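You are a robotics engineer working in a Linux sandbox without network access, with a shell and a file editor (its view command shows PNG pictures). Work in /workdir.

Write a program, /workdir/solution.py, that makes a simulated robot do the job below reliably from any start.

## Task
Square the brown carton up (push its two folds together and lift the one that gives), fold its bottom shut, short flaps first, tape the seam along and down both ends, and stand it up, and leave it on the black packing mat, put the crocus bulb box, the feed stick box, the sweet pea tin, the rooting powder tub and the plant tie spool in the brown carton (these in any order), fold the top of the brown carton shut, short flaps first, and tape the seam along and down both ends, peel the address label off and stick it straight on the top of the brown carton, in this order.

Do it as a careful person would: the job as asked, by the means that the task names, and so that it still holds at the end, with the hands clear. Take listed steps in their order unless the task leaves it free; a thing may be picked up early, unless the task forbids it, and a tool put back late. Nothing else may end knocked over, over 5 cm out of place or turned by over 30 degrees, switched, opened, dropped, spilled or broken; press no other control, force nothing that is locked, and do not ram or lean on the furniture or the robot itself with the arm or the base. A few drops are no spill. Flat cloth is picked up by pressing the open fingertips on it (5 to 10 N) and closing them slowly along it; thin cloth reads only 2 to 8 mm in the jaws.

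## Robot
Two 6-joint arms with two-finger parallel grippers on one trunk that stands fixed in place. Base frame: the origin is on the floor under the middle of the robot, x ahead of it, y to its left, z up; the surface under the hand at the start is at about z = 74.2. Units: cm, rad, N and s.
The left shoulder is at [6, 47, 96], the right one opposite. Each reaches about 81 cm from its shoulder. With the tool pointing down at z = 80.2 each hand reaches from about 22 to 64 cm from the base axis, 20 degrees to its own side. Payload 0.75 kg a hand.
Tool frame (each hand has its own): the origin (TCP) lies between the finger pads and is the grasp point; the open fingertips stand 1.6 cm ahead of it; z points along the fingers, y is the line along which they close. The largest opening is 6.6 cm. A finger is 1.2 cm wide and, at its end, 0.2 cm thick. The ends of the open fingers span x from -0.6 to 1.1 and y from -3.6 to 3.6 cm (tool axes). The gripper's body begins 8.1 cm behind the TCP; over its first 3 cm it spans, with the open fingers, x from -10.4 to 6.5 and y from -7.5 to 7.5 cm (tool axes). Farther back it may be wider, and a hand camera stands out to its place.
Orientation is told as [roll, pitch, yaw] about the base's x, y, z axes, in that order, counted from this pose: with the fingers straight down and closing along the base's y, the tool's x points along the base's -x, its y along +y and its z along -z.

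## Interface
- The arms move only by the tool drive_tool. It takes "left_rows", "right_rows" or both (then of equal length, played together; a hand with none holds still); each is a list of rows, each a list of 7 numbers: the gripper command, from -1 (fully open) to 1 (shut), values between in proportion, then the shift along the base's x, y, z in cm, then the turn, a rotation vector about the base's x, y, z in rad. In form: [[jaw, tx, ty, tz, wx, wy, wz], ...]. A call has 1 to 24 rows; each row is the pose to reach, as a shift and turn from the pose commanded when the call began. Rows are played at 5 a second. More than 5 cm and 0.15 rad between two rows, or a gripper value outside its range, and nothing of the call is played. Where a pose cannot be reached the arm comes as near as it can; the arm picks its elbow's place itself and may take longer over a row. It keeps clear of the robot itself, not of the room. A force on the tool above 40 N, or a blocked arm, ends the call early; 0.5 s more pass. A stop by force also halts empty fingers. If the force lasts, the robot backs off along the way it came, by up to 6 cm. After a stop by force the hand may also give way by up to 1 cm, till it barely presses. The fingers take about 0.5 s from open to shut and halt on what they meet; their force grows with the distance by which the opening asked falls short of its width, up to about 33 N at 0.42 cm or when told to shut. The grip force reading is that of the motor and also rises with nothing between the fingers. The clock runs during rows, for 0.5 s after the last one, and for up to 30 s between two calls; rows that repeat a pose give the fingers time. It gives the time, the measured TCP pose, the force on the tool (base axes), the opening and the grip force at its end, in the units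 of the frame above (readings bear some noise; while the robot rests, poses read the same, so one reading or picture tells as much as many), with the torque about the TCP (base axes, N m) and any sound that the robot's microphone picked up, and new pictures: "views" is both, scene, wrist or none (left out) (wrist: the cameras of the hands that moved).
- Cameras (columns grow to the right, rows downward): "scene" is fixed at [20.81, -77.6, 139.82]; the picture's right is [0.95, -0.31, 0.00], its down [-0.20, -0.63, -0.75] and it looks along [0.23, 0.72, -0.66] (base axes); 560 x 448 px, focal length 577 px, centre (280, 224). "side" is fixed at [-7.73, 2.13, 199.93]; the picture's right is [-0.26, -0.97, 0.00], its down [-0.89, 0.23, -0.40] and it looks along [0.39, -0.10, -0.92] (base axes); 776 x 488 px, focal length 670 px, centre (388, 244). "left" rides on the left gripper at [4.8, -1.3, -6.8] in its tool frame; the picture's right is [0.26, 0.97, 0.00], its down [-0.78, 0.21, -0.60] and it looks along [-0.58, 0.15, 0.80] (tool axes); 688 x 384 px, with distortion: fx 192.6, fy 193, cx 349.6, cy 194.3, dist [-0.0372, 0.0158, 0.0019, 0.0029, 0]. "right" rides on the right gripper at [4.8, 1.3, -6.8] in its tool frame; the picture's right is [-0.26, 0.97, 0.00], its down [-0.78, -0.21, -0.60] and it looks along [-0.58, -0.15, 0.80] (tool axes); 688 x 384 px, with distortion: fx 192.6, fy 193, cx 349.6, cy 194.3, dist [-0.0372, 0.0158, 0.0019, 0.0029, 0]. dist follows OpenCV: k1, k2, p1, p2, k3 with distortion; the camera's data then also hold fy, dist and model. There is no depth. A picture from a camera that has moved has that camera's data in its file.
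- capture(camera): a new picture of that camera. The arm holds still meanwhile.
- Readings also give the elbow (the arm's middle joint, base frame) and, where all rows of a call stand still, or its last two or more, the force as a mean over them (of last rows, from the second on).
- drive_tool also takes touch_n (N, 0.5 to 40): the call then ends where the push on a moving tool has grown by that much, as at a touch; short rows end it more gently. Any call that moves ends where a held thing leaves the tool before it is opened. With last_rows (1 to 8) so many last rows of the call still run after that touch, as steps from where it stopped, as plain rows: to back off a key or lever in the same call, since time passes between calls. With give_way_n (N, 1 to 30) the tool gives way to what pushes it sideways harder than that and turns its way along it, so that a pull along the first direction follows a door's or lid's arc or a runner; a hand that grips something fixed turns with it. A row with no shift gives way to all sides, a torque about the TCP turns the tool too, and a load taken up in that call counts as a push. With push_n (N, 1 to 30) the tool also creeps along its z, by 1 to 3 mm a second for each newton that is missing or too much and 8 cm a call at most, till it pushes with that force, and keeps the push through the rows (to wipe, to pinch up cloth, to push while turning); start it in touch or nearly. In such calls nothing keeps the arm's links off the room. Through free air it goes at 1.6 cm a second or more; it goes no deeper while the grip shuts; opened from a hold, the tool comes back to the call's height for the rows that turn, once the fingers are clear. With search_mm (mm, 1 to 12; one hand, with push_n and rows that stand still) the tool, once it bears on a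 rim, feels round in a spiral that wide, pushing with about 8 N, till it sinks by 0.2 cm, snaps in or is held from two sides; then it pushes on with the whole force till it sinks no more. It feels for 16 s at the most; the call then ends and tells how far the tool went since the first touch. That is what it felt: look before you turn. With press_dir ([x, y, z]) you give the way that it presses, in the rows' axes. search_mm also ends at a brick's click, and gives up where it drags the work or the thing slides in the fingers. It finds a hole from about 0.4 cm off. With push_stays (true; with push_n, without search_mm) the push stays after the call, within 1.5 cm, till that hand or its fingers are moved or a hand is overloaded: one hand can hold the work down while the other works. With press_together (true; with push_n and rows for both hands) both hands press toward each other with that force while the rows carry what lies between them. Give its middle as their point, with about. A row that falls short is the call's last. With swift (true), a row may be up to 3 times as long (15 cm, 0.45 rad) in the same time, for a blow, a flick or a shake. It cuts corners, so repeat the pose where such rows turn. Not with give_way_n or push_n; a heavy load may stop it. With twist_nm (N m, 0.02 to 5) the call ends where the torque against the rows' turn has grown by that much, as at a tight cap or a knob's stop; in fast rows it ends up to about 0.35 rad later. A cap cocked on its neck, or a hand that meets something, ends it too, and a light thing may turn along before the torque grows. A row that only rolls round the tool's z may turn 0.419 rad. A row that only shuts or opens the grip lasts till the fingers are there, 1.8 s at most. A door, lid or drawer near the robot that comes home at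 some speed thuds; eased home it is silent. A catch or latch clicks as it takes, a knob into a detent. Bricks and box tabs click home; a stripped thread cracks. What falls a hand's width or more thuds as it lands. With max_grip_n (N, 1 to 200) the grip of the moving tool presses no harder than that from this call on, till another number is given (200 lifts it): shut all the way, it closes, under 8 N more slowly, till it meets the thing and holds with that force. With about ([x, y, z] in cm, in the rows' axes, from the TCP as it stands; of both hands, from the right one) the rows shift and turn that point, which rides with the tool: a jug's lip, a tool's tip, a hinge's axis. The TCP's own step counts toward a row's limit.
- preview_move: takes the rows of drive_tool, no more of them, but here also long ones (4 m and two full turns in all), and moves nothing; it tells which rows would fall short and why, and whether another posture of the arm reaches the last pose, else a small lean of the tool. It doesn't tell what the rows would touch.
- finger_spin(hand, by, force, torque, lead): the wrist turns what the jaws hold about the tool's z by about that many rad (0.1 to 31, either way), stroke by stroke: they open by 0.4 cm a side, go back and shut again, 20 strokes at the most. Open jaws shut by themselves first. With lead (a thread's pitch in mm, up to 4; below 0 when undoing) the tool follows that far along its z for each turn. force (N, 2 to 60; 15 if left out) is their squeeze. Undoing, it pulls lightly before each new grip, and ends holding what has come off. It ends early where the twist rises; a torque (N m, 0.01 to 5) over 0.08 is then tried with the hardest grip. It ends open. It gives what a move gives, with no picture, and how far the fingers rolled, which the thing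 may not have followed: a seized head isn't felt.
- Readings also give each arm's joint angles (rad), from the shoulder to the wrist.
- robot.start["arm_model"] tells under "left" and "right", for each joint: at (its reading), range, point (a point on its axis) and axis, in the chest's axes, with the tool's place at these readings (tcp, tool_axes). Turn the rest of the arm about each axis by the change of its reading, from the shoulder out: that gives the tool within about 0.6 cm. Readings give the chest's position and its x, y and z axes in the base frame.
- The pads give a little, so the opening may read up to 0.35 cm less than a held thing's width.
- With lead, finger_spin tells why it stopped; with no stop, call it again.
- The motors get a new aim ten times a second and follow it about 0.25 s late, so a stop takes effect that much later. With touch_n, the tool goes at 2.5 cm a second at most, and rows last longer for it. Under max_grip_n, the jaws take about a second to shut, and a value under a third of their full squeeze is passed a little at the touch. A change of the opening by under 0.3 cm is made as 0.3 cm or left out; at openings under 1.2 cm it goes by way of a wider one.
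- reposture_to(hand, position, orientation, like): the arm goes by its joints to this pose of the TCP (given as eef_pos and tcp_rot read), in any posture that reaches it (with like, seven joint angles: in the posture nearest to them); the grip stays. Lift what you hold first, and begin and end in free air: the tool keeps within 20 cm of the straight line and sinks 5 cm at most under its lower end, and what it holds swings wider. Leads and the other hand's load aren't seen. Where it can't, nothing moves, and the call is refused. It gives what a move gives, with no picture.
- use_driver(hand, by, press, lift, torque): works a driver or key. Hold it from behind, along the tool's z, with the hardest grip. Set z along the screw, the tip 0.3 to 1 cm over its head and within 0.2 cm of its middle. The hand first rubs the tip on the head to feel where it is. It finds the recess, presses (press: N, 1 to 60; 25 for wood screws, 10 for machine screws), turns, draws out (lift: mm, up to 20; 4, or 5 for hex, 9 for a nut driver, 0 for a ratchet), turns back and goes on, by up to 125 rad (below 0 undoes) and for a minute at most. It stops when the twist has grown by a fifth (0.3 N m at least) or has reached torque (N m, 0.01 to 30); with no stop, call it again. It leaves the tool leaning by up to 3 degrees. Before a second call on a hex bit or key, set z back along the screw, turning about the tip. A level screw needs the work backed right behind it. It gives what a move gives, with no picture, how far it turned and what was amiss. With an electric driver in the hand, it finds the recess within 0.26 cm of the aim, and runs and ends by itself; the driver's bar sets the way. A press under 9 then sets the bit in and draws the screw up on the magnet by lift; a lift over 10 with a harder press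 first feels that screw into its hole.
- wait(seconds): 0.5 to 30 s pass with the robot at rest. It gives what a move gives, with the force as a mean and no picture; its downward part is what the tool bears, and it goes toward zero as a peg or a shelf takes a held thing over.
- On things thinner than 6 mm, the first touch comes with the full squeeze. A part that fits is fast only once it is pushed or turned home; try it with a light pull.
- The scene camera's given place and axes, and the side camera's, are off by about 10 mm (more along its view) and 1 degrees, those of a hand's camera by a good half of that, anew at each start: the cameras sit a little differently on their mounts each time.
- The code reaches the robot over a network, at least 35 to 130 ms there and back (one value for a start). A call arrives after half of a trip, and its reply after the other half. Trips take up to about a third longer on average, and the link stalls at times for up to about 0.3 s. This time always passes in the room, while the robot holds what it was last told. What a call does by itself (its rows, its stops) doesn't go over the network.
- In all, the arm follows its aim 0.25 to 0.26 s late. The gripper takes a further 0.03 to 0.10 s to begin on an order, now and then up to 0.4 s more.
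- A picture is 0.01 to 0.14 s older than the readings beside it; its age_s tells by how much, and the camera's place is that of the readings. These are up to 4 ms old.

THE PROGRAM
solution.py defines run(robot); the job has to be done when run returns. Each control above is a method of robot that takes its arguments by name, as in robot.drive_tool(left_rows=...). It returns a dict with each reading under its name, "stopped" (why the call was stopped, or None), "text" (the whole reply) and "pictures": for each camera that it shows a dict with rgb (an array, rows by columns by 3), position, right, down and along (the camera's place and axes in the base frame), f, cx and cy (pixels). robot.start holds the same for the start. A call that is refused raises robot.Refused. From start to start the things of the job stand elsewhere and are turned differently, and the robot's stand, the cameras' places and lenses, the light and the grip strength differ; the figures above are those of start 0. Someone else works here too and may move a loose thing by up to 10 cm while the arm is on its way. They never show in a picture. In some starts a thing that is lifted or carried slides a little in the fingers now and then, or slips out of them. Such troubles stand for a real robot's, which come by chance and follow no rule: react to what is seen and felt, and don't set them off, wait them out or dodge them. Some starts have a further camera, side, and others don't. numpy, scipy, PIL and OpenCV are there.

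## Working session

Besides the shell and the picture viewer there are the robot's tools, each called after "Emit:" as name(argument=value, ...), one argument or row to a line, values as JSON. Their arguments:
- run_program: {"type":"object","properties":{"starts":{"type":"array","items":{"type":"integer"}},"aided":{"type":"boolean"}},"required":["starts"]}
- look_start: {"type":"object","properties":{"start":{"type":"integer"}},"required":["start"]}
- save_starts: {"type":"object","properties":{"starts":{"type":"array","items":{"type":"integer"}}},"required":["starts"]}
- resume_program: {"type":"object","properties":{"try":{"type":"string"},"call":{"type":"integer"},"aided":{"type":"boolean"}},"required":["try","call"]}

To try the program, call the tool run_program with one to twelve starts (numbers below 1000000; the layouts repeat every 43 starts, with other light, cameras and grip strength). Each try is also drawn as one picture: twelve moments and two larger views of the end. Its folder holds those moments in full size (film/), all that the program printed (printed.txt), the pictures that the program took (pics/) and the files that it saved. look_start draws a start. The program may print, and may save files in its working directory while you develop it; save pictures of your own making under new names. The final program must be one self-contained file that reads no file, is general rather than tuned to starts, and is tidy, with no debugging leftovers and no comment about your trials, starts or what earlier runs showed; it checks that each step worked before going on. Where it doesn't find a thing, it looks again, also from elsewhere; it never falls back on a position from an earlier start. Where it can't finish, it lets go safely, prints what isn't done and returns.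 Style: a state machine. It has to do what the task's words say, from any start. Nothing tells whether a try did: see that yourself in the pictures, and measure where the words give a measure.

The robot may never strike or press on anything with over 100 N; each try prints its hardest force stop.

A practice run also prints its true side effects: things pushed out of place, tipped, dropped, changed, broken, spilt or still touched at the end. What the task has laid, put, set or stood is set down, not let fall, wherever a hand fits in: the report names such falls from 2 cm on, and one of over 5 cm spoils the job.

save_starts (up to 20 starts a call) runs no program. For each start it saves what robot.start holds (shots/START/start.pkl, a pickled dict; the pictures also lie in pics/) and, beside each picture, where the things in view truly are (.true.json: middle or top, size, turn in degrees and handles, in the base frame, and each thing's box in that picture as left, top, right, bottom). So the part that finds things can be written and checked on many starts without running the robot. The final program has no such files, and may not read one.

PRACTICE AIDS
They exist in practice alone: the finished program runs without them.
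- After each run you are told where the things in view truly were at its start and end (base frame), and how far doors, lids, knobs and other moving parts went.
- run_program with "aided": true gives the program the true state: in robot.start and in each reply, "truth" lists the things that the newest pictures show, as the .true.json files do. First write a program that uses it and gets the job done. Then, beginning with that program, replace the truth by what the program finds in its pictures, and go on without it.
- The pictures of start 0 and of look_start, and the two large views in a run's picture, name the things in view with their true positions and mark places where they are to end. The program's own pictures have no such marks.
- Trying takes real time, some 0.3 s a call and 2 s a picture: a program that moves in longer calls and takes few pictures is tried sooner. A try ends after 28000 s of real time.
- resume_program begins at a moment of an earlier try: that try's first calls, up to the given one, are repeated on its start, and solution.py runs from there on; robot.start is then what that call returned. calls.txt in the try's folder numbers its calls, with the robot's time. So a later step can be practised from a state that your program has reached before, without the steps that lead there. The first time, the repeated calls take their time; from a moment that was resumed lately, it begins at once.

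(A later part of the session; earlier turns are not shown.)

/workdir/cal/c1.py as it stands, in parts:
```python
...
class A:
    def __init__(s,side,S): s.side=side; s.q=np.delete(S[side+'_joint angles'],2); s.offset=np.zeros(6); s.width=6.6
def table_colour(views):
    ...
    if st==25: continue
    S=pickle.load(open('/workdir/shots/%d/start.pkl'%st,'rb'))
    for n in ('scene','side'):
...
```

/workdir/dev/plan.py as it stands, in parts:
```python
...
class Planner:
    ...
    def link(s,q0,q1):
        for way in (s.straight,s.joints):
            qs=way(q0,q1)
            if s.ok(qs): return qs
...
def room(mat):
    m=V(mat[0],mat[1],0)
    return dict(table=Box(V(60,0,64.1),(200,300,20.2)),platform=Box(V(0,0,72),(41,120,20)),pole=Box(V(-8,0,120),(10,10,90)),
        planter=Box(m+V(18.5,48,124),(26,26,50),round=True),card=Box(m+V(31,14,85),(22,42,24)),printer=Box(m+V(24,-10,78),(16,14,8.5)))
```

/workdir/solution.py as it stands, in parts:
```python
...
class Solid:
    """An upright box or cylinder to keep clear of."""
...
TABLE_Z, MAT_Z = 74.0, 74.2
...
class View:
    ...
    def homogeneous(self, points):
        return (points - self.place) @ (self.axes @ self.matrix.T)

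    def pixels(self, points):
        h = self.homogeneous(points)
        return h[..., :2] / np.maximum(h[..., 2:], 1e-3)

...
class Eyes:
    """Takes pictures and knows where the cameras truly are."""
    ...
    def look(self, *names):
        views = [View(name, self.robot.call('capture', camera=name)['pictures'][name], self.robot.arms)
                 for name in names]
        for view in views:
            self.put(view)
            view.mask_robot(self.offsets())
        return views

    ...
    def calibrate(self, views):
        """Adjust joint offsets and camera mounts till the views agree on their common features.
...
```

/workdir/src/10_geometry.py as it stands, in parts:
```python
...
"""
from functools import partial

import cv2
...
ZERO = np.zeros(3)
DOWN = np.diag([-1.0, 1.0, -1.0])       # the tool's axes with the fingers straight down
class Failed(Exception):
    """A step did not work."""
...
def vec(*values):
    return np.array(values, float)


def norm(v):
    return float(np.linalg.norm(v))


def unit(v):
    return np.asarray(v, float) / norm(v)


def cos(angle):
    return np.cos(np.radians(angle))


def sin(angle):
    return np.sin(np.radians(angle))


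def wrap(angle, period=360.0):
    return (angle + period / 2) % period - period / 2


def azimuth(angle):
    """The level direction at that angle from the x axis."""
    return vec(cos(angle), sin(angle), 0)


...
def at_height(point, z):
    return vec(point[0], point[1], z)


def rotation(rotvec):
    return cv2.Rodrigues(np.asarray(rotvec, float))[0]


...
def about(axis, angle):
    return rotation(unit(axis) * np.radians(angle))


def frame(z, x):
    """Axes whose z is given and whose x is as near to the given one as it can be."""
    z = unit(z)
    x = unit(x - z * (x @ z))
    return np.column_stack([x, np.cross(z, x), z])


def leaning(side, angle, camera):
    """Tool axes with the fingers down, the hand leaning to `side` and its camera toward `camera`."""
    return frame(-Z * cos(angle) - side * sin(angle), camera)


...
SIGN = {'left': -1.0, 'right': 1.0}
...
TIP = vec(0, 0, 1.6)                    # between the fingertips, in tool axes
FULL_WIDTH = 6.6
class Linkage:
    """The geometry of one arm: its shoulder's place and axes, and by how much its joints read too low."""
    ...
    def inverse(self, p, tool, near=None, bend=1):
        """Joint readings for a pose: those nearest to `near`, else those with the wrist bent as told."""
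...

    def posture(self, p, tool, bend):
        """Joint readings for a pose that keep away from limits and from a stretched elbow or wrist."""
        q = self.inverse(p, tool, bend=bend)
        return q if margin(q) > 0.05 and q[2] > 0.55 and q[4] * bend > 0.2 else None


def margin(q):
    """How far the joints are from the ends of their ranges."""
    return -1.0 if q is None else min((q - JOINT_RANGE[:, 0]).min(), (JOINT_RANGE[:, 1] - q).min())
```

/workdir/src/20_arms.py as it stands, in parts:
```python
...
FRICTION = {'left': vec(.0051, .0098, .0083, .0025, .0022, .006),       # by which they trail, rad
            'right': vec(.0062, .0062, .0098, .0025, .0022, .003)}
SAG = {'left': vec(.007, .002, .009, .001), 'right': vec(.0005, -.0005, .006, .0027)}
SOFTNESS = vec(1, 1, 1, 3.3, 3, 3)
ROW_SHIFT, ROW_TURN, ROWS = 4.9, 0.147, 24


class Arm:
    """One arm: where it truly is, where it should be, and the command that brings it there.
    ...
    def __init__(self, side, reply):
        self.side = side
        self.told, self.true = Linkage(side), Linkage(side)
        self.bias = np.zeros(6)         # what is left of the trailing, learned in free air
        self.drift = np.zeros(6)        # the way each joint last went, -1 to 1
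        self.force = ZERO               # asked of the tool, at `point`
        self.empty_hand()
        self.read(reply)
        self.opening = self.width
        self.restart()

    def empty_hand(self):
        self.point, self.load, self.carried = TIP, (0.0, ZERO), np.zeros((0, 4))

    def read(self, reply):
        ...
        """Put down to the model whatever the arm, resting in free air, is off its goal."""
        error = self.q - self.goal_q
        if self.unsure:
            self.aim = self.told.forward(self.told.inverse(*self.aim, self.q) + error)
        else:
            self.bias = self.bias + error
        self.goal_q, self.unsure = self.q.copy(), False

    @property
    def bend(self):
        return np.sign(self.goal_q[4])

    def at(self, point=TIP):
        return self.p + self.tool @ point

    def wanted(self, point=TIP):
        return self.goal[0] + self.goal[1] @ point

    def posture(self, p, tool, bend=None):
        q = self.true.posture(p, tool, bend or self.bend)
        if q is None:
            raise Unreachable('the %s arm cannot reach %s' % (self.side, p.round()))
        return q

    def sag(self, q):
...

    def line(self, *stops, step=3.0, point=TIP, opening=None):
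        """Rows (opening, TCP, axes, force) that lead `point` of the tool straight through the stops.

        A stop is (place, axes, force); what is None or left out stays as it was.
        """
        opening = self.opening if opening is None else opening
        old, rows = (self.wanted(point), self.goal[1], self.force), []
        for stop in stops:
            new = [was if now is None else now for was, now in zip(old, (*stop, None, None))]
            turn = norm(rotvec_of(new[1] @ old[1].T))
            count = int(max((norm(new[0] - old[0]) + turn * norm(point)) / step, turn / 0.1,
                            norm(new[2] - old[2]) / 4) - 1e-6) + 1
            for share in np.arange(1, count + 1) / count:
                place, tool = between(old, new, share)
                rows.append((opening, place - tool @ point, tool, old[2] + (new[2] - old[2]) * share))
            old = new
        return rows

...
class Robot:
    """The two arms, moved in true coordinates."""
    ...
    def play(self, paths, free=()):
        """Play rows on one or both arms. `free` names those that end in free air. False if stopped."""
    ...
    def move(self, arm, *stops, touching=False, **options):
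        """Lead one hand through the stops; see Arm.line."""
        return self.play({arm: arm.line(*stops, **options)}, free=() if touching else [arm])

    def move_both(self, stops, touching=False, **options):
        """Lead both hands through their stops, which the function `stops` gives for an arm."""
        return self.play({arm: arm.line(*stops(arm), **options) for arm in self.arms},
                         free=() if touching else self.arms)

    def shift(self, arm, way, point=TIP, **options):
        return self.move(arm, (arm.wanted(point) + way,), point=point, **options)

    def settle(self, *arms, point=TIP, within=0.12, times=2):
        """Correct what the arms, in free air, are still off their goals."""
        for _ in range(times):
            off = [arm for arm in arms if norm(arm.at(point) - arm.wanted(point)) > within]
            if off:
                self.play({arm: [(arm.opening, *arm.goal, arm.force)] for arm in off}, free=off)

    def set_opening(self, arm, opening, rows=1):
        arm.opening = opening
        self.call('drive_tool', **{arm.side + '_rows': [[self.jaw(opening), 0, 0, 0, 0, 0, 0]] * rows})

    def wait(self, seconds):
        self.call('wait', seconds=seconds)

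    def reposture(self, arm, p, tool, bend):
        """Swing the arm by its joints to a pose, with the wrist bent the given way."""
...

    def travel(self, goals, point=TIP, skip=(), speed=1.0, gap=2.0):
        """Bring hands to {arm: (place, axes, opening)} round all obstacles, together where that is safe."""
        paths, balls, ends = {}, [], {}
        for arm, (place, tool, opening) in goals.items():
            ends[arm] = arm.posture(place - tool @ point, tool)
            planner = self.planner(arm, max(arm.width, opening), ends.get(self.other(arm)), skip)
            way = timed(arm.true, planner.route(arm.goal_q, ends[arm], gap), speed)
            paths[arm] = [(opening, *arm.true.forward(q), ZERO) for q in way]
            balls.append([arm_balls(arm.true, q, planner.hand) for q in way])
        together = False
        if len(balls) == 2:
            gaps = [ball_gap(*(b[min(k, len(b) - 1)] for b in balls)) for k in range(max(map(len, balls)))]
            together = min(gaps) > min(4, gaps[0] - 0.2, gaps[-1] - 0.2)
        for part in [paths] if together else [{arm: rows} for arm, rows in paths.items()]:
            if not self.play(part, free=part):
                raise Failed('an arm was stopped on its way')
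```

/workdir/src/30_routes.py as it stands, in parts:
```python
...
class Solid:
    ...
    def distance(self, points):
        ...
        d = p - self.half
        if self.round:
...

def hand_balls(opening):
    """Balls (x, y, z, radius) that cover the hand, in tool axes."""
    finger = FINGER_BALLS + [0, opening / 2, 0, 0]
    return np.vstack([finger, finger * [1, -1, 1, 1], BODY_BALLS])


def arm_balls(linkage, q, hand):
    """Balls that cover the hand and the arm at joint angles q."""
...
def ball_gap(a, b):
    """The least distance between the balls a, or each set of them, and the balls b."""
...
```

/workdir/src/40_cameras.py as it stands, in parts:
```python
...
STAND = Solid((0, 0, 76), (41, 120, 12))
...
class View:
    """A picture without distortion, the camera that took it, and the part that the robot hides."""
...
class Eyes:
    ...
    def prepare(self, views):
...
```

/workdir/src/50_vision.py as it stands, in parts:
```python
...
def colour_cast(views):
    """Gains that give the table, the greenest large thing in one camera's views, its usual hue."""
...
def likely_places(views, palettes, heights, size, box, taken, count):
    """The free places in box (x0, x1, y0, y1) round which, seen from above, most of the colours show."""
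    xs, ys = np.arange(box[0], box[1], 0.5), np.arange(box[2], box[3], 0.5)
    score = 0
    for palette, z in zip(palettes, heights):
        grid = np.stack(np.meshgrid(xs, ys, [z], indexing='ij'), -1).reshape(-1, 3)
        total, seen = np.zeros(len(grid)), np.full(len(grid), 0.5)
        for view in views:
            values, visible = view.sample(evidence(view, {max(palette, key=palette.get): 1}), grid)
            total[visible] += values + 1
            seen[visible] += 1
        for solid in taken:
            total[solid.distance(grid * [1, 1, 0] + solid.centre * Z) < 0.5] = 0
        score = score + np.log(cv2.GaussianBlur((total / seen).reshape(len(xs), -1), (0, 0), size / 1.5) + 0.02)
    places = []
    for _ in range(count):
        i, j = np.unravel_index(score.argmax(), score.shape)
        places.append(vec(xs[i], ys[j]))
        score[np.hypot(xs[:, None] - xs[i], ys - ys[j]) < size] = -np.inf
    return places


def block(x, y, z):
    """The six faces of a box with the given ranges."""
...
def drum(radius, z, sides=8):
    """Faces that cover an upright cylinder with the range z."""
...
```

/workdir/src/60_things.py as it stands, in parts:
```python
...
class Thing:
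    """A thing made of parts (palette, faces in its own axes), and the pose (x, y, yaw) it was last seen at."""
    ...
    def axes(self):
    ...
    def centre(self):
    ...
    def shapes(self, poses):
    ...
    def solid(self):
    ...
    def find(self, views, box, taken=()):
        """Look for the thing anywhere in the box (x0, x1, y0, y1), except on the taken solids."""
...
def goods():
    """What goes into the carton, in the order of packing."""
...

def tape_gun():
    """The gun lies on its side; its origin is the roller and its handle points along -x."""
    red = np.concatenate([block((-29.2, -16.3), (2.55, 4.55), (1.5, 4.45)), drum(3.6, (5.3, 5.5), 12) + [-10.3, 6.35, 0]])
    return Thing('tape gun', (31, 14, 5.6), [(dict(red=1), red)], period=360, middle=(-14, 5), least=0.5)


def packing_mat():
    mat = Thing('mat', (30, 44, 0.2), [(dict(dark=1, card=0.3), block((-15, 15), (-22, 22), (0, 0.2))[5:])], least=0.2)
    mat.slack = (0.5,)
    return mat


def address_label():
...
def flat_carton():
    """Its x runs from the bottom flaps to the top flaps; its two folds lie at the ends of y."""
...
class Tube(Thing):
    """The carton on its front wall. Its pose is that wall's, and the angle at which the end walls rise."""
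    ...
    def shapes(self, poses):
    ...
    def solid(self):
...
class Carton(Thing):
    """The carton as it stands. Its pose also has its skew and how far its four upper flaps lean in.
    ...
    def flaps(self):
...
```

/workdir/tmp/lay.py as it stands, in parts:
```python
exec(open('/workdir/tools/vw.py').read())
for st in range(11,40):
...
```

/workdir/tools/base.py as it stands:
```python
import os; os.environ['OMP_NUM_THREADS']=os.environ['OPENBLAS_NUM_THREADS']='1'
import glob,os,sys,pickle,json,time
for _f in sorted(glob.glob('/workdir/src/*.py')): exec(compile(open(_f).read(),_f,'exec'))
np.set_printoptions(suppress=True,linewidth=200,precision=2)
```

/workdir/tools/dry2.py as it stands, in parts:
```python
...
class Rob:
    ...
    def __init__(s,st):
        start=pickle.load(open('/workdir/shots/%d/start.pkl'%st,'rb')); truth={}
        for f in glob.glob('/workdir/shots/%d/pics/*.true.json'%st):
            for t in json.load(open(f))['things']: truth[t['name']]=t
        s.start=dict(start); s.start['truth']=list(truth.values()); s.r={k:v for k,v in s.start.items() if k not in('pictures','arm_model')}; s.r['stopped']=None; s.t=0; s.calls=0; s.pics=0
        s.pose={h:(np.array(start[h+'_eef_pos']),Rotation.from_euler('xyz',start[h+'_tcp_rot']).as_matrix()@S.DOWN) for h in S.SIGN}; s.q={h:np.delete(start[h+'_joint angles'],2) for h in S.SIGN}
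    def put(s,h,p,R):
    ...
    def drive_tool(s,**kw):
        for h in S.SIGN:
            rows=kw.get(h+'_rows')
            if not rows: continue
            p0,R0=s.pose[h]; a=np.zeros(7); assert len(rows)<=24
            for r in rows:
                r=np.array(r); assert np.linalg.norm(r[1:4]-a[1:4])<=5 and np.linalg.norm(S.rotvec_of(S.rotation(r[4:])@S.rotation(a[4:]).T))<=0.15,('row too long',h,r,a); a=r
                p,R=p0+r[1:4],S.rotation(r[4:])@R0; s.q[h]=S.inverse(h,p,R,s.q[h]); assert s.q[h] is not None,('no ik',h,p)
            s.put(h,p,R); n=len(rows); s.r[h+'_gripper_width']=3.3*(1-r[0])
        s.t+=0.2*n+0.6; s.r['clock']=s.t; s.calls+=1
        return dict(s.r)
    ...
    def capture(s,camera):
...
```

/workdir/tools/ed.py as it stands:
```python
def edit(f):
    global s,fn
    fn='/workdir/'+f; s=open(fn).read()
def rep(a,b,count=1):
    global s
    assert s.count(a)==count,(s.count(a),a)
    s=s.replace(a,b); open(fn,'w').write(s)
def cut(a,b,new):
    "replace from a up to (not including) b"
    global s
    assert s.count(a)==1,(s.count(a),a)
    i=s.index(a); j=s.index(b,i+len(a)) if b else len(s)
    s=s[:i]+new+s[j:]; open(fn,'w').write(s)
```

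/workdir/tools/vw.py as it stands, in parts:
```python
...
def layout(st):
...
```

```bash
cd /workdir; python3 - <<'E'
exec(open('/workdir/tools/ed.py').read())
edit('src/10_geometry.py')
rep("from functools import partial\n","from collections import namedtuple\n")
edit('src/20_arms.py')
rep('''ROW_SHIFT, ROW_TURN, ROWS = 4.9, 0.147, 24
''','''ROW_SHIFT, ROW_TURN, ROWS = 4.9, 0.147, 24

Goal = namedtuple('Goal', 'place tool opening point', defaults=(FULL_WIDTH, TIP))
''')
rep('''        self.force = ZERO               # asked of the tool, at `point`
''','''        self.point = TIP                # of the tool: places and forces are told for it
''')
rep("self.point, self.load, self.carried = TIP, (0.0, ZERO), np.zeros((0, 4))","self.load, self.carried = (0.0, ZERO), np.zeros((0, 4))")
cut("    def at(self, point=TIP):","    def posture(",'''    @property
    def at(self):
        return self.p + self.tool @ self.point

    @property
    def wanted(self):
        return self.goal[0] + self.goal[1] @ self.point

''')
rep("def line(self, *stops, step=3.0, point=TIP, opening=None):","def line(self, *stops, step=3.0, opening=None):")
rep("that lead `point` of the tool straight","that lead the tool's point straight")
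rep("        old, rows = (self.wanted(point), self.goal[1], self.force), []","        old, point, rows = (self.wanted, self.goal[1], self.force), self.point, []")
cut("    def move_both(","    def set_opening(",'''    def move_both(self, stops, touching=False, **options):
        """Lead both hands through their stops, which the function `stops` gives for an arm."""
        return self.play({arm: arm.line(*stops(arm), **options) for arm in self.arms},
                         free=() if touching else self.arms)

    def shift(self, arm, way, **options):
        return self.move(arm, (arm.wanted + way, None, ZERO), **options)

    def settle(self, *arms, within=0.12, times=2):
        """Correct what the arms, in free air, are still off their goals."""
        for _ in range(times):
            off = [arm for arm in arms if norm(arm.at - arm.wanted) > within]
            if off:
                self.play({arm: [(arm.opening, *arm.goal, arm.force)] for arm in off}, free=off)

''')
rep("def travel(self, goals, point=TIP, skip=(), speed=1.0, gap=2.0):","def travel(self, goals, skip=(), speed=1.0, gap=2.0):")
rep("{arm: (place, axes, opening)}","{arm: Goal}")
rep('''        for arm, (place, tool, opening) in goals.items():
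            ends[arm] = arm.posture(place - tool @ point, tool)
''','''        for arm, (place, tool, opening, point) in goals.items():
            ends[arm], arm.point = arm.posture(place - tool @ point, tool), point
''')
open('/workdir/src/70_job.py','w').write('''# ---------------------------------------------------------------------------- the job

SURVEY = [(34, 16, 100, 0, 0, 0), (25, 11, 106, -15, -20, 55), (24, 15, 94, -35, 15, 55), (33, 38, 98, -35, 25, 50),
          (30, 30, 104, 0, -15, 0), (32, 35, 108, 20, -25, -60), (34, 17, 93, 35, 20, -55), (28, 42, 102, 0, 0, -25)]
CLOSING_YAW = -45.0                     # of the seam, for which both hands reach all flaps


def survey_goal(arm, x, y, z, roll, pitch, yaw):
    """A pose of the left hand, or its mirror image for the right one."""
    s = -SIGN[arm.side]
    return Goal(vec(x, s * (y + 3) - 3, z), about(Z, s * yaw) @ about(X, s * roll) @ about(Y, pitch) @ DOWN, point=ZERO)


def furniture(mat):
    """What stands fixed round a mat that has its middle there."""
    return dict(table=Solid((60, 0, TABLE_Z - 10), (200, 300, 20.2)), stand=STAND, pole=Solid((-8, 0, 120), (10, 10, 90)),
                planter=Solid(mat + vec(18.5, 48, 50), (24, 24, 50), round=True),
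                leaflet=Solid(mat + vec(36.5, 19, 10.5), (10, 43, 31), about(Y, 30)))


class Job:
    """The state machine. Each state is a method that returns the name of the next one."""

    def __init__(self, link):
        self.robot = Robot(link)
        self.eyes = Eyes(self.robot)
        self.left, self.right = self.robot.arms
        self.mat, self.gun, self.label, self.carton = packing_mat(), tape_gun(), address_label(), flat_carton()
        self.goods = goods()

    # ------------------------------------------------------------------------ looking

    def note(self, thing):
        self.robot.room[thing.name] = thing.solid()

    def viewpoint(self, arm, target, turn=0.0, distance=34.0):
        """A goal from which the hand's camera sees the target from that arm's side."""
        sight = -unit(azimuth(-SIGN[arm.side] * (105 + turn)) + Z)
        return Goal(target - distance * sight, frame(sight, -X) @ about(Y, 15), point=self.eyes.mounts[arm.side][0])

    def look_at(self, target, turn=0.0, arms=None):
        arms = arms or self.robot.arms
        self.robot.travel({arm: self.viewpoint(arm, target, turn) for arm in arms})
        return self.eyes.look(*self.eyes.mounts)

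    def search(self, thing, views):
        """Look for a thing all over the bench."""
        x, y = self.mat.pose[:2]
        taken = [solid for name, solid in self.robot.room.items() if name in ('carton', 'tape gun', 'feeder') != thing.name]
        return thing.find(views, (22, x + 24, y - 42, y + 60), taken)

    def locate(self, thing, arms=None):
        """Look at a thing, again and from elsewhere till it is seen."""
        for turn in (0, 25, -20):
            views = self.look_at(at_height(thing.centre, 82), turn, arms)
            if thing.track(views) or thing.track(views, spread=3) or self.search(thing, views):
                self.note(thing)
                return views
        raise Failed('the %s is not to be seen' % thing.name)

    def park(self, *arms):
        self.robot.travel({arm: survey_goal(arm, *SURVEY[-1]) for arm in arms})

    # ------------------------------------------------------------------------ states

    def survey(self):
        """Look round, work out the true geometry of arms and cameras, and find all things."""
        robot, views = self.robot, []
        robot.room = dict(bench=Solid((60, 0, TABLE_Z), (200, 300, 20)), hanging=Solid((60, 36, 124), (30, 46, 52)),
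                          back=Solid((80, 0, 85), (46, 90, 40)), pole=Solid((-8, 0, 120), (10, 10, 90)))
        for arm in robot.arms:
            robot.reposture(arm, arm.p + Z, DOWN, 1)
        for pose in SURVEY:
            robot.travel({arm: survey_goal(arm, *pose) for arm in robot.arms})
            views += self.eyes.look(*SIGN)
        views += self.eyes.look(*(name for name in self.eyes.mounts if name not in SIGN))
        if min(map(self.eyes.calibrate(views).get, SIGN)) < 200:
            raise Failed('the cameras do not agree')
        views = views[:4] + views[8:10] + views[12:14] + views[16:]
        if not (self.carton.find(views, (22, 62, -45, 20))
                and self.mat.track(views, (*self.carton.pose[:2], 0), 5, rounds=20)):
            raise Failed('the carton is not to be seen on its mat')
        x, y = self.mat.pose[:2]
        if not (self.gun.find(views, (22, 72, y - 42, y - 10)) and self.label.find(views, (x + 12, x + 34, y - 26, y - 4))):
            raise Failed('the tape gun or the label is not to be seen')
        robot.room = furniture(vec(x, y, TABLE_Z))
        robot.room['feeder'] = Solid(self.label.centre + self.label.axes @ vec(1.9, 0, 0), (15.6, 13, 8), self.label.axes)
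        self.note(self.carton)
        self.note(self.gun)
        for thing in self.goods:
            if not self.search(thing, views):
                raise Failed('the %s is not to be seen' % thing.name)
            self.note(thing)
        self.spot = vec(max(37.5, x - 3.5), np.clip(-10, y - 8, y + 7), 0)
        return 'square_up'

    def square_up(self):
        """Push the folds together and lift the right one; then bend the tube over till it stays square."""
        robot, left, right = self.robot, self.left, self.right
        self.locate(self.carton)
        start, end = self.carton.pose, vec(max(38.5, self.mat.pose[0] - 2.5), self.mat.pose[1], 0)
        lean = 20

        def at_fold(arm, pose, force=0.0, out=0.0, up=0.0):
            side = azimuth(pose[2] - 90 * SIGN[arm.side])
            place = vec(*pose[:2], MAT_Z + up) + (18.55 + out) * side
            if arm is left:
                return place + 0.45 * Z, leaning(side, lean, -side), -force * side
            return place + 0.87 * Z, leaning(side, 14, -azimuth(pose[2])), -force * side

        robot.travel({left: Goal(*at_fold(left, start, 0, 1.2, 4)[:2], 5.3, vec(0.6, 0, 1.6)),
                      right: Goal(*at_fold(right, start, 0, 1.2, 4)[:2], FULL_WIDTH, vec(0, -3.3, 1.6))})
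        robot.move_both(lambda arm: [at_fold(arm, start, 0, 1.2, 1)], step=1.5)
        robot.move_both(lambda arm: [at_fold(arm, start, 0, 1.2, 0.1)], step=0.5)
        robot.settle(left, right)
        robot.move_both(lambda arm: [at_fold(arm, start), at_fold(arm, start, 5)], touching=True, step=0.4)
        dbg('touch')
        robot.move_both(lambda arm: [at_fold(arm, start + (end - start) * share, 5) for share in np.linspace(0, 1, 12)],
                        touching=True)
        dbg('slid')
        robot.move_both(lambda arm: [at_fold(arm, end, 8)], touching=True)
        for force in range(10, 31, 2):
            robot.move_both(lambda arm: [at_fold(arm, end, force, 0, 2.5 * (arm is right))], touching=True, step=0.5)
            dbg('f%d' % force)
            if right.at[2] > MAT_Z + 2.2:
                break
        pinned = at_height(left.at, MAT_Z + 0.35)

        def corner(angle, down=0.0):
            return pinned + vec(0, -22 - 15 * cos(angle), 15 * sin(angle) - down)

        robot.move_both(lambda arm: [(pinned - 0.1 * Z, None, -4 * Y) if arm is left else (corner(25), None, 4 * Y)],
                        touching=True, step=0.6)
        dbg('25')
        robot.play({left: left.line((pinned, None, -Y)),
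                    right: right.line(*[(corner(angle), None, 1.5 * Y) for angle in range(30, 71, 5)], step=2)})
        dbg('70')
        robot.play({left: left.line(*[(None, leaning(Y, angle, -Y)) for angle in np.linspace(lean, 38, 8)]),
                    right: right.line(*[(corner(70 + 22 * share, 0.3 * share), leaning(-Y, 14 - 8 * share, -X), ZERO)
                                        for share in np.linspace(0, 1, 9)[1:]], (corner(92, 1.3),), step=2)})
        dbg('92')
        robot.move(left, (pinned + 4 * (Y + Z), None, ZERO), (pinned + 18 * (Y + Z),))
        robot.move(right, *[(corner(*step),) for step in ((100, 1.3), (110, 1.1), (120, 0.9), (132, 0.8))], step=1, touching=True)
        dbg('132')
        robot.wait(6)
        robot.move(right, *[(corner(*step),) for step in ((120, 0.2), (110, 0), (100, -0.3))],
                   (corner(90, -3) - Y,), (corner(90, -8) - 12 * Y,), step=2)
        self.carton = Tube()
        self.carton.pose = vec(*(pinned - 11.2 * Y)[:2], 0, 90)
        self.note(self.carton)
        self.locate(self.carton)
        return 'stand_on_top'

    def stand_on_top(self):
        """Take the tube by a bottom flap and stand it on its top flaps."""
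        robot, right, tube = self.robot, self.right, self.carton
        along, across = tube.axes.T[:2]
        grip, tool = tube.back_wall - 5.4 * along, frame(along, -across)
        robot.travel({self.left: survey_goal(self.left, *SURVEY[-1]),
                      right: Goal(grip - 10.5 * along + 2.2 * Z, tool, 6, ZERO)})
        robot.move(right, (grip - 4 * along + 2 * Z,), (grip - 2 * along,), (grip,), step=2)
        robot.settle(right)
        robot.set_opening(right, 0, rows=2)
        dbg('gripped')
        self.carton = carton = Carton(UPTURNED_RIM, (*self.spot[:2], CLOSING_YAW, 90 - tube.pose[3], 0, 0, 0, 0))
        end = carton.at(-7.7 * sin(carton.pose[3]), -7.7, 0.35)
        robot.move(right, (grip + 7 * Z,), (at_height(grip, 102) + 2 * Y, about(across, 35) @ tool),
                   (at_height(end, 102), frame(-Z, -carton.e)), (end + 2 * Z,), step=2.5)
        robot.move(right, (end + 0.7 * Z,), step=1)
        robot.move(right, (end - 0.1 * Z,), step=0.5, touching=True)
        dbg('down')
        robot.set_opening(right, 3.3, rows=2)
        robot.shift(right, 11 * Z)
        self.note(carton)
        self.locate(carton)
        return 'done'


def run(robot):
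    job, state = Job(robot), 'survey'
    while state != 'done':
        state = getattr(job, state)()
''')
E
cat > dev2/wrap.py <<'E'

# ======== development wrapper
import pickle,base64,traceback,sys,types,zlib,time
np.set_printoptions(suppress=True,linewidth=220,precision=1)
_m=types.ModuleType('solmod'); sys.modules['solmod']=_m
class Link:
    def __init__(s,r,n=0):
        s.r=r; s.n=n; s.start=dict(r.start); s.Refused=r.Refused; s.truth=r.start.get('truth') or []; s.clock=r.start['clock']; s.last=r.start; s.known={}
        if not SIDE and 'pictures' in s.start: s.start['pictures']={k:v for k,v in s.start['pictures'].items() if k!='side'}
    def __getattr__(s,name):
        if name.startswith('__'): raise AttributeError(name)
        def f(**kw):
            rep=getattr(s.r,name)(**kw); s.n+=1; s.clock=rep.get('clock',s.clock)
            if 'left_eef_pos' in rep: s.last=rep
            s.truth=rep.get('truth') or s.truth
            if rep.get('stopped'): print('  #%d STOP'%s.n,str(rep['stopped'])[:110])
            for k in rep:
                if 'out of reach' in k: print('  #%d REACH'%s.n,k[:5],str(rep[k])[:150])
            if rep.get('heard') and 'rip' not in str(rep['heard']): print('  #%d heard'%s.n,str(rep['heard'])[:80])
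            return rep
        return f
    def __reduce__(s): return (int,())
def T(name):
    for t in LINK.truth:
        if t['name']==name: return t
def carton_truth():
    o=[]
    for t in LINK.truth:
        n=t['name']
        if n=='brown carton': o.append('_%s y%.0f t%.0f'%(vec(*t['centre']),t['yaw'],t['tilt']))
        elif 'now' in t and (not FLAPS or 'wall' in n or FLAPS in n): o.append('%s%d'%(''.join(w[0] for w in n.split()[2:]),t['now']))
    return ' '.join(sorted(o))
def dbg(tag='',*cams):
    for c in cams: LINK.capture(camera=c)
    if QUIET: return
    print('#%d'%LINK.n,tag,*['%s%s F%s w%.1f'%(a.side[0],a.at-a.wanted,np.round(LINK.last[a.side+'_contact_force']).astype(int),a.width) for a in JOB.robot.arms if a.side[0] in ARMS],carton_truth())
def overlay(views,shapes,name):
    ims=[]
    for v in views:
        im=v.rgb[:,:,::-1].copy(); im[~v.open]=im[~v.open]*0.7+np.array([60,0,0]); pts=[]
        for faces in shapes:
            for P in faces[0]:
                for a,b in zip(P,np.roll(P,1,0)):
                    L=a+(b-a)*np.linspace(0,1,8)[:,None]; L=L[v.homogeneous(L)[:,2]>1]
                    if len(L)>1:
                        uv=v.pixels(L); uv=uv[np.abs(uv).max(1)<3000]; pts.append(uv)
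                        if len(uv)>1: cv2.polylines(im,[(uv*16).astype(np.int32)],False,(0,0,255),1,cv2.LINE_AA,4)
        c=np.median(np.vstack(pts),0) if pts else np.array([300,200]); x=int(np.clip(c[0]-190,0,im.shape[1]-380)); y=int(np.clip(c[1]-170,0,im.shape[0]-340))
        ims.append(im[y:y+340,x:x+380])
    cv2.imwrite(name,np.hstack(ims))
_track=Thing.track
def track(s,views,guess=None,spread=1.0,**k):
    g=vec(*(s.pose if guess is None else guess)); _r=s.refine; Q=[]
    def refine(*a,**kw): Q.append(_r(*a,**kw)); return Q[-1]
    s.refine=refine
    try: ok=_track(s,views,guess,spread,**k)
    finally: del s.refine
    if STATE!='survey':
        p,q=Q[-1]; print('#%d see %s'%(LINK.n,s.name),p,'q%.1f'%q,'moved %.1f'%norm((p-g)[:2]),carton_truth() if s.name=='carton' else T(s.name) and (T(s.name)['centre'],T(s.name).get('yaw'),T(s.name).get('tilt')))
        overlay(views,s.shapes(p[None]),'fit%03d_%s.png'%(LINK.n,s.name.split()[0]))
        if DUMP:
            for v in views: v.colours=None
            pickle.dump((views,s,g,p,LINK.truth),open('fit%03d.pkl'%LINK.n,'wb'))
    return ok
Thing.track=track
_m.__dict__.update(globals())
for _v in list(globals().values()):
    if isinstance(_v,type) and _v.__module__==__name__: _v.__module__='solmod'
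def key_of(rep): return tuple(np.round([rep['clock'],*rep['left_eef_pos'],*rep['right_eef_pos']],1))
def run(robot):
    global LINK,JOB,STATE
    states={}; LINK=Link(robot); STATE='survey'; t0=time.time()
    if robot.start['clock']>0.5:
        key=min(RESUME,key=lambda k:abs(k[0]-robot.start['clock']))
        LINK.n,STATE,JOB=pickle.loads(zlib.decompress(base64.b64decode(RESUME[key]))); JOB.robot.link=LINK; STATE=FIRST or STATE
    else: JOB=Job(LINK)
    try:
        while True:
            states[LINK.n]=(STATE,(LINK.clock,),base64.b64encode(zlib.compress(pickle.dumps((LINK.n,STATE,JOB)))).decode())
            if STATE=='done' or (STATE==STOP and len(states)>1): break
            print('== #%d t%.0f'%(LINK.n,LINK.clock),STATE)
            STATE=globals()[STATE](JOB) if STATE.startswith('x_') else JOB.step(STATE) if hasattr(JOB,'step') else getattr(JOB,STATE)()
    except Exception as e: print('Traceback',type(e).__name__,e,[(f.name,f.lineno) for f in traceback.extract_tb(e.__traceback__)][1:])
    print('end #%d t%.0f real %.0f'%(LINK.n,LINK.clock,time.time()-t0)); pickle.dump(states,open('states.pkl','wb'))
E
cat > mk <<'E'
#!/usr/bin/env python3
# mk [-r RUN[,RUN] STATE[:k]|CALL] [NAME=value ...] [files...]
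import sys,pickle,os,py_compile,glob
os.chdir('/workdir'); a=sys.argv[1:]; res={}
if a and a[0]=='-r':
    for run in sorted(r for p in a[1].split(',') for r in glob.glob('runs/%s*'%p)):
        if not os.path.exists(run+'/states.pkl'): continue
        S=pickle.load(open(run+'/states.pkl','rb')); name,_,k=a[2].partition(':')
        hits=[n for n,v in S.items() if v[0]==name or str(n)==name]
        if len(hits)>int(k or 0): n=hits[int(k or 0)]; res[S[n][1]]=S[n][2]; print(run[5:],n,end='; ')
    a=a[3:]
opt=dict(STOP=None,FIRST=None,SIDE=False,QUIET=False,DUMP=False,ARMS='lr',FLAPS='')
for x in a:
    if '=' in x: k,v=x.split('=',1); opt[k]=int(v) if v.isdigit() else v
src=''.join(open(f).read() for f in sorted(glob.glob('src/*.py'))+[x for x in a if '=' not in x])
src+='\n'+''.join('%s=%r\n'%kv for kv in opt.items())+'RESUME=%r\n'%res+open('dev2/wrap.py').read()
open('solution.py','w').write(src); py_compile.compile('solution.py',doraise=True)
E
./mk DUMP=1 FLAPS=bottom
```

```text
(no output)
```

```bash
cd /workdir; python3 - <<'E'
exec(open('/workdir/tools/ed.py').read())
edit('src/70_job.py')
rep("""        taken = [solid for name, solid in self.robot.room.items() if name in ('carton', 'tape gun', 'feeder') != thing.name]
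""","""        taken = [self.robot.room[name] for name in ('carton', 'tape gun', 'feeder') if name != thing.name]
""")
E
cat > tools/dry3.py <<'E'
# dry run of the job on layouts with perfect arms and no pictures: reach and clearance
import sys
exec(open('/workdir/tools/vw.py').read())
args=[a for a in sys.argv[1:] if '=' not in a]; OPT=dict(a.split('=') for a in sys.argv[1:] if '=' in a)
for _f in OPT.get('x','').split(): exec(open('/workdir/'+_f).read())
STIFFNESS=STIFFNESS*1e6
for k in SIGN: FRICTION[k]=FRICTION[k]*0; SAG[k]=SAG[k]*0
SOFTNESS=SOFTNESS*0
def dbg(*a): pass
class Fake:
    class Refused(Exception): pass
    def __init__(s,st):
        s.start=pickle.load(open('/workdir/shots/%d/start.pkl'%st,'rb')); s.r={k:v for k,v in s.start.items() if k not in('pictures','arm_model')}; s.r['stopped']=None; s.t=0; s.n=0; s.L={h:Linkage(h) for h in SIGN}
        s.q={h:np.delete(s.start[h+'_joint angles'],2) for h in SIGN}; s.pose={h:(vec(*s.start[h+'_eef_pos']),Rotation.from_euler('xyz',s.start[h+'_tcp_rot']).as_matrix()@DOWN) for h in SIGN}; s.low={}; s.pics=0
    def put(s,h,p,R): s.pose[h]=(p,R); s.r[h+'_eef_pos']=p; s.r[h+'_tcp_rot']=Rotation.from_matrix(R@DOWN).as_euler('xyz'); s.r[h+'_joint angles']=np.insert(s.q[h],2,0)
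    def drive_tool(s,**kw):
        P=dict(s.pose); n=max(len(kw.get(h+'_rows') or []) for h in SIGN)
        for k in range(n):
            B={}
            for h in SIGN:
                rows=kw.get(h+'_rows'); arm=getattr(s.job,h)
                if rows:
                    r=np.array(rows[k]); p,R=P[h][0]+r[1:4],rotation(r[4:])@P[h][1]; q=s.L[h].inverse(p,R,s.q[h]); s.mark(h[0]+':jump',2-10*np.abs(q-s.q[h]).max()+4); s.q[h]=q; s.put(h,p,R); s.r[h+'_gripper_width']=3.3*(1-r[0])
                    s.mark(h[0]+':joint',margin(q)*30); s.mark(h[0]+':elbow',(q[2]-0.45)*10); s.mark(h[0]+':wrist',(abs(q[4])-0.1)*10)
                B[h]=arm_balls(s.L[h],s.q[h],np.vstack([hand_balls(s.r[h+'_gripper_width']),arm.carried]))
                if rows:
                    for name,so in s.job.robot.room.items():
                        b=B[h][8:] if name in('carton','table') else B[h]
                        s.mark(h[0]+':'+name.split()[0],(so.distance(b[:,:3])-b[:,3]).min()+(9 if name=='carton' else 0))
            s.mark('arms',ball_gap(B['left'],B['right']))
        s.t+=0.2*n+0.6; s.n+=1
        return dict(s.r)
    def mark(s,k,v): s.low[k]=min(s.low.get(k,99),v)
    def reposture_to(s,hand,position,orientation,like):
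        s.q[hand]=np.delete(like,2); s.put(hand,np.array(position),Rotation.from_euler('xyz',orientation).as_matrix()@DOWN); s.t+=4; return dict(s.r)
    def wait(s,seconds): s.t+=seconds; return dict(s.r)
def look(s,*names): s.robot.link.pics+=len(names); return []
Eyes.look=look; Eyes.calibrate=lambda s,v:dict(left=999,right=999)
def track(s,views,guess=None,*a,**k):
    if s.pose is None: s.pose=LAY[s.name].copy()
    return True
Thing.track=Thing.find=track
exec(open('/workdir/tools/drystub.py').read())
GUNS=pickle.load(open('/workdir/cal/guns.pkl','rb'))
for st in [int(a) for a in args] or [s for s in range(40) if s!=25]:
    LAY=layout(st); LAY['tape gun']=GUNS[st]; link=Fake(st); job=link.job=Job(link); job.eyes.mounts.pop('side'); state='survey'; out=[]; t0=time.time()
    try:
        while state not in('done',OPT.get('stop')):
            link.low={}; new=globals()[state](job) if state.startswith('x_') else getattr(job,state)()
            low=['%s %.1f'%kv for kv in link.low.items() if kv[1]<float(OPT.get('gap',0.5))]
            if low and state!='survey': out.append('%s[%s]'%(state,', '.join(low)))
            state=OPT['first'] if state=='survey' and 'first' in OPT else new
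    except Failed as e:
        import traceback; out.append('FAIL %s %s %s'%(state,e,[f.lineno for f in traceback.extract_tb(e.__traceback__) if 'job' in f.filename or '/7' in f.filename]))
    if out or args: print(st,*out,'t%.0f n%d p%d'%(link.t,link.n,link.pics) if args else '',flush=True)
E
echo > tools/drystub.py
cat > cal/guns.py <<'E'
exec(open('/workdir/tools/vw.py').read())
G={}
for st in range(40):
    if st==25: continue
    S=pickle.load(open('/workdir/shots/%d/start.pkl'%st,'rb')); link=type('L',(),{})(); link.start=S; rob=Robot(link); e=Eyes(rob); m=layout(st)['mat']
    vs=e.prepare([View(n,p,rob.arms) for n,p in S['pictures'].items() if n in('side','scene')])
    for v in vs: v.gains=colour_cast([v])
    g=tape_gun(); g.least=0.2; best=max((g.refine([v for v in vs if v.name=='side'],(m[0]+19+dx,m[1]-33,5),3) for dx in (0,5)),key=lambda r:r[1]); G[st]=best[0]
    print(st,(best[0]-m).round(),'%.1f'%best[1],end='; ')
pickle.dump(G,open('/workdir/cal/guns.pkl','wb'))
E
python3 cal/guns.py; ./mk DUMP=1 FLAPS=bottom; python3 tools/dry3.py
```

```text
0 [ 18. -33.   4.] 0.0; 1 [ 18. -34.   5.] 0.4; 2 [ 14. -31.  13.] 0.3; 3 [ 19. -32.  11.] 0.2; 4 [ 23. -32.  -2.] 0.3; 5 [ 24. -33.   3.] 0.2; 6 [ 20. -33.   5.] 0.4; 7 [ 14. -37.  -4.] 0.4; 8 [ 19. -31.  17.] 0.1; 9 [ 18. -32.   5.] 0.2; 10 [ 20. -31.  16.] 0.1; 11 [ 23. -38.   0.] 0.2; 12 [ 22. -34.  18.] 0.1; 13 [ 23. -36.  10.] 0.4; 14 [ 24. -33.   5.] 0.0; 15 [ 23. -33.   4.] 0.1; 16 [ 15. -35.  -1.] 0.3; 17 [ 19. -33.   4.] 0.4; 18 [ 17. -34.   9.] 0.3; 19 [ 20. -31.   5.] 0.4; 20 [ 22. -32.   1.] 0.4; 21 [ 20. -31.  17.] 0.2; 22 [ 21. -34.  19.] 0.1; 23 [ 20. -31.   1.] 0.0; 24 [ 29. -31.  10.] 0.2; 26 [ 30. -36. -11.] 0.1; 27 [ 26. -33.  14.] 0.2; 28 [ 19. -33.   5.] 0.0; 29 [ 20. -33.  13.] 0.1; 30 [ 18.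 -28.  24.] 0.4; 31 [ 20. -34.   5.] 0.3; 32 [ 19. -31.  16.] 0.1; 33 [ 26. -32.   5.] 0.3; 34 [ 19. -33.   5.] 0.0; 35 [ 18. -31.   6.] 0.1; 36 [ 16. -33.   8.] 0.0; 37 [ 21. -37.   4.] 0.2; 38 [ 20. -32.   9.] 0.0; 39 [ 18. -33.   5.] 0.4; 0 square_up[l:planter -1.0, l:crocus 0.4, r:tape -0.9] stand_on_top[r:stand 0.2] 
1 square_up[l:feed 0.2, r:tape -0.3] 
2 square_up[l:crocus -1.9, l:sweet 0.0, r:tape -1.8] 
3 square_up[l:planter -1.0, l:crocus -1.9] stand_on_top[r:stand 0.2] 
4 square_up[l:planter -1.0, l:crocus -0.9, l:sweet 0.4, r:tape -3.4] stand_on_top[r:stand 0.2] 
5 square_up[l:planter -1.0, l:feed -0.2, l:crocus 0.1, r:tape -1.6] stand_on_top[r:stand 0.2] 
6 square_up[l:planter -1.0, l:feed 0.2, r:tape -1.2] stand_on_top[r:stand 0.2] 
7 square_up[l:feed 0.2, l:crocus 0.4] 
8 square_up[l:feed 0.2, l:crocus -0.4, r:elbow 0.1, r:tape 0.4] 
9 square_up[r:elbow 0.1, r:tape -1.7] 
10 square_up[l:planter -1.0, l:crocus -0.1, l:rooting 0.3] stand_on_top[r:stand 0.2] 
11 square_up[l:planter -1.0, l:feed 0.5, l:crocus -1.1] stand_on_top[r:stand 0.2] 
12 square_up[l:feed 0.2, l:crocus -0.2] 
13 FAIL square_up the right arm cannot reach [41.  3. 89.] [143] 
14 square_up[l:feed 0.2, r:tape -0.6] 
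15 square_up[l:plant -1.9, r:tape -2.2] 
16 square_up[l:feed 0.2, l:crocus -0.5, r:elbow 0.1, r:tape 0.3] 
17 square_up[l:feed 0.4, l:crocus -0.7, r:tape -1.4] 
18 square_up[l:crocus -1.3, r:tape -2.5] 
19 square_up[l:planter -1.0, l:feed 0.2, l:crocus -1.9, r:tape -1.8] stand_on_top[r:stand 0.2] 
20 square_up[l:feed 0.2, r:tape -3.4] 
21 square_up[l:planter -1.0, l:feed 0.2, l:crocus -0.8] stand_on_top[r:stand 0.2] 
22 square_up[l:feed 0.2, l:crocus -0.7] 
23 square_up[l:planter -1.0, l:feed 0.3, l:crocus 0.2, r:tape -3.4] stand_on_top[r:stand 0.2] 
24 square_up[l:planter -1.0, l:sweet -0.1] stand_on_top[r:stand 0.2] 
26 square_up[l:planter -1.0, l:feed -0.2, l:crocus -0.1, l:rooting 0.1] stand_on_top[r:stand 0.2] 
27 square_up[l:crocus -0.9, r:tape -1.1] 
28 square_up[l:feed -0.8, r:tape -1.0] 
29 square_up[l:planter -1.0, l:crocus -1.6] stand_on_top[r:stand 0.2] 
30 square_up[l:crocus -0.1, l:rooting 0.0, r:elbow 0.1] 
31 square_up[l:crocus 0.5, r:elbow 0.1, r:tape 0.4] 
32 square_up[l:crocus -1.9, l:rooting -0.4, r:tape -0.1] 
33 square_up[l:planter -1.0, l:feed 0.2, r:tape -2.6] stand_on_top[r:stand 0.2] 
34 square_up[l:planter -1.0, l:feed 0.2, r:tape -1.1] stand_on_top[r:stand 0.2] 
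35 square_up[l:planter -1.0, l:feed 0.2, r:tape -1.8] stand_on_top[r:stand 0.2] 
36 square_up[l:crocus -0.9] 
37 square_up[l:planter -1.0, l:feed 0.2, r:tape -1.8] stand_on_top[r:stand 0.2] 
38 square_up[l:planter -1.0, l:feed 0.3, l:crocus -0.7, r:tape -0.5] stand_on_top[r:stand 0.2] 
39 square_up[l:planter -1.0, l:feed 0.2, r:tape -1.3] stand_on_top[r:stand 0.2] 
```

```bash
cd /workdir; python3 - <<'E'
exec(open('/workdir/tools/ed.py').read())
edit('src/30_routes.py')
rep('''def hand_balls(''','''class Solids(list):
    def distance(self, points):
        return np.min([solid.distance(points) for solid in self], 0)


def hand_balls(''')
edit('src/50_vision.py')
rep("grid * [1, 1, 0] + solid.centre * Z","grid * [1, 1, 0] + (TABLE_Z + 0.6) * Z")
edit('src/60_things.py')
cut("def tape_gun():","def packing_mat",'''class TapeGun(Thing):
    """The gun as it lies on its side. Its origin is the roller and its handle points along -x."""

    HUB = vec(-10.3, 6.35, 0)

    def __init__(self):
        red = np.concatenate([block((-29.2, -16.3), (2.55, 4.55), (1.5, 4.45)), drum(3.6, (5.3, 5.5), 12) + self.HUB])
        super().__init__('tape gun', (31, 5.6, 5.6), [(dict(red=1), red)], period=360, middle=(-14, 2), least=0.5)

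    def solid(self):
        hub = vec(*self.pose[:2], self.centre[2]) + self.axes @ self.HUB
        return Solids([super().solid(), Solid(hub, (11.2, 11.2, 5.6), round=True)])


''')
edit('src/70_job.py')
rep("tape_gun()","TapeGun()")
rep("max(38.5, self.mat.pose[0] - 2.5)","max(39, self.mat.pose[0] - 2.5)")
cut("        pinned = at_height(left.at","        self.carton = Tube()",'''        first = at_height(left.at, MAT_Z + 0.35)
        pinned = first - Y * np.clip(first[1] + 9, 0, 9)

        def pin(angle):
            return first + (pinned - first) * np.clip((cos(25) - cos(angle)) / (cos(25) - cos(70)), 0, 1)

        def corner(angle, down=0.0):
            return pin(angle) + vec(0, -22 - 15 * cos(angle), 15 * sin(angle) - down)

        robot.move_both(lambda arm: [(first - 0.1 * Z, None, -4 * Y) if arm is left else (corner(25), None, 4 * Y)],
                        touching=True, step=0.6)
        dbg('25')
        robot.move_both(lambda arm: [(pin(angle), None, -1.5 * Y) if arm is left else (corner(angle), None, 1.5 * Y)
                                     for angle in range(28, 71, 3)], touching=True)
        dbg('70')
        robot.play({left: left.line(*[(None, leaning(Y, angle, -Y)) for angle in np.linspace(lean, 38, 8)]),
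                    right: right.line(*[(corner(70 + 22 * share, 0.3 * share), leaning(-Y, 14 - 8 * share, -X), ZERO)
                                        for share in np.linspace(0, 1, 9)[1:]], (corner(92, 1.3),), step=2)})
        dbg('92')
        robot.move(left, (pinned + 2 * Y + 3 * Z, None, ZERO), (pinned + 12 * (Y + Z),))
        robot.move(right, *[(corner(*step),) for step in ((100, 1.3), (110, 1.1), (120, 0.9), (132, 0.8))], step=1, touching=True)
        dbg('132')
        robot.wait(6)
        robot.move(right, *[(corner(*step),) for step in ((120, 0.2), (110, 0), (100, -0.3))],
                   (corner(90, -3) - Y,), (corner(90, -8) - 12 * Y,), step=2)
''')
E
python3 tools/dry3.py gap=-0.1
```

```text
2 square_up[l:crocus -1.0, r:tape -1.8] 
3 square_up[l:crocus -1.4] 
4 square_up[r:tape -1.2] 
10 square_up[l:rooting -0.3] 
13 square_up[r:tape -1.1] 
15 square_up[l:plant -1.4] 
16 square_up[l:crocus -0.5] 
17 square_up[l:crocus -0.9] 
19 square_up[l:crocus -1.4] 
20 square_up[r:tape -0.9] 
22 square_up[l:crocus -0.3] 
23 square_up[r:tape -0.1] 
28 square_up[l:feed -0.6] 
29 square_up[l:crocus -0.8] 
32 square_up[l:crocus -1.4] 
33 square_up[r:tape -1.1] 
35 square_up[l:rooting -1.4] 
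36 square_up[l:crocus -1.1] 
38 square_up[l:crocus -1.4] 
```

```bash
cd /workdir; ./mk DUMP=1 FLAPS=bottom
```

```text
(no output)
```

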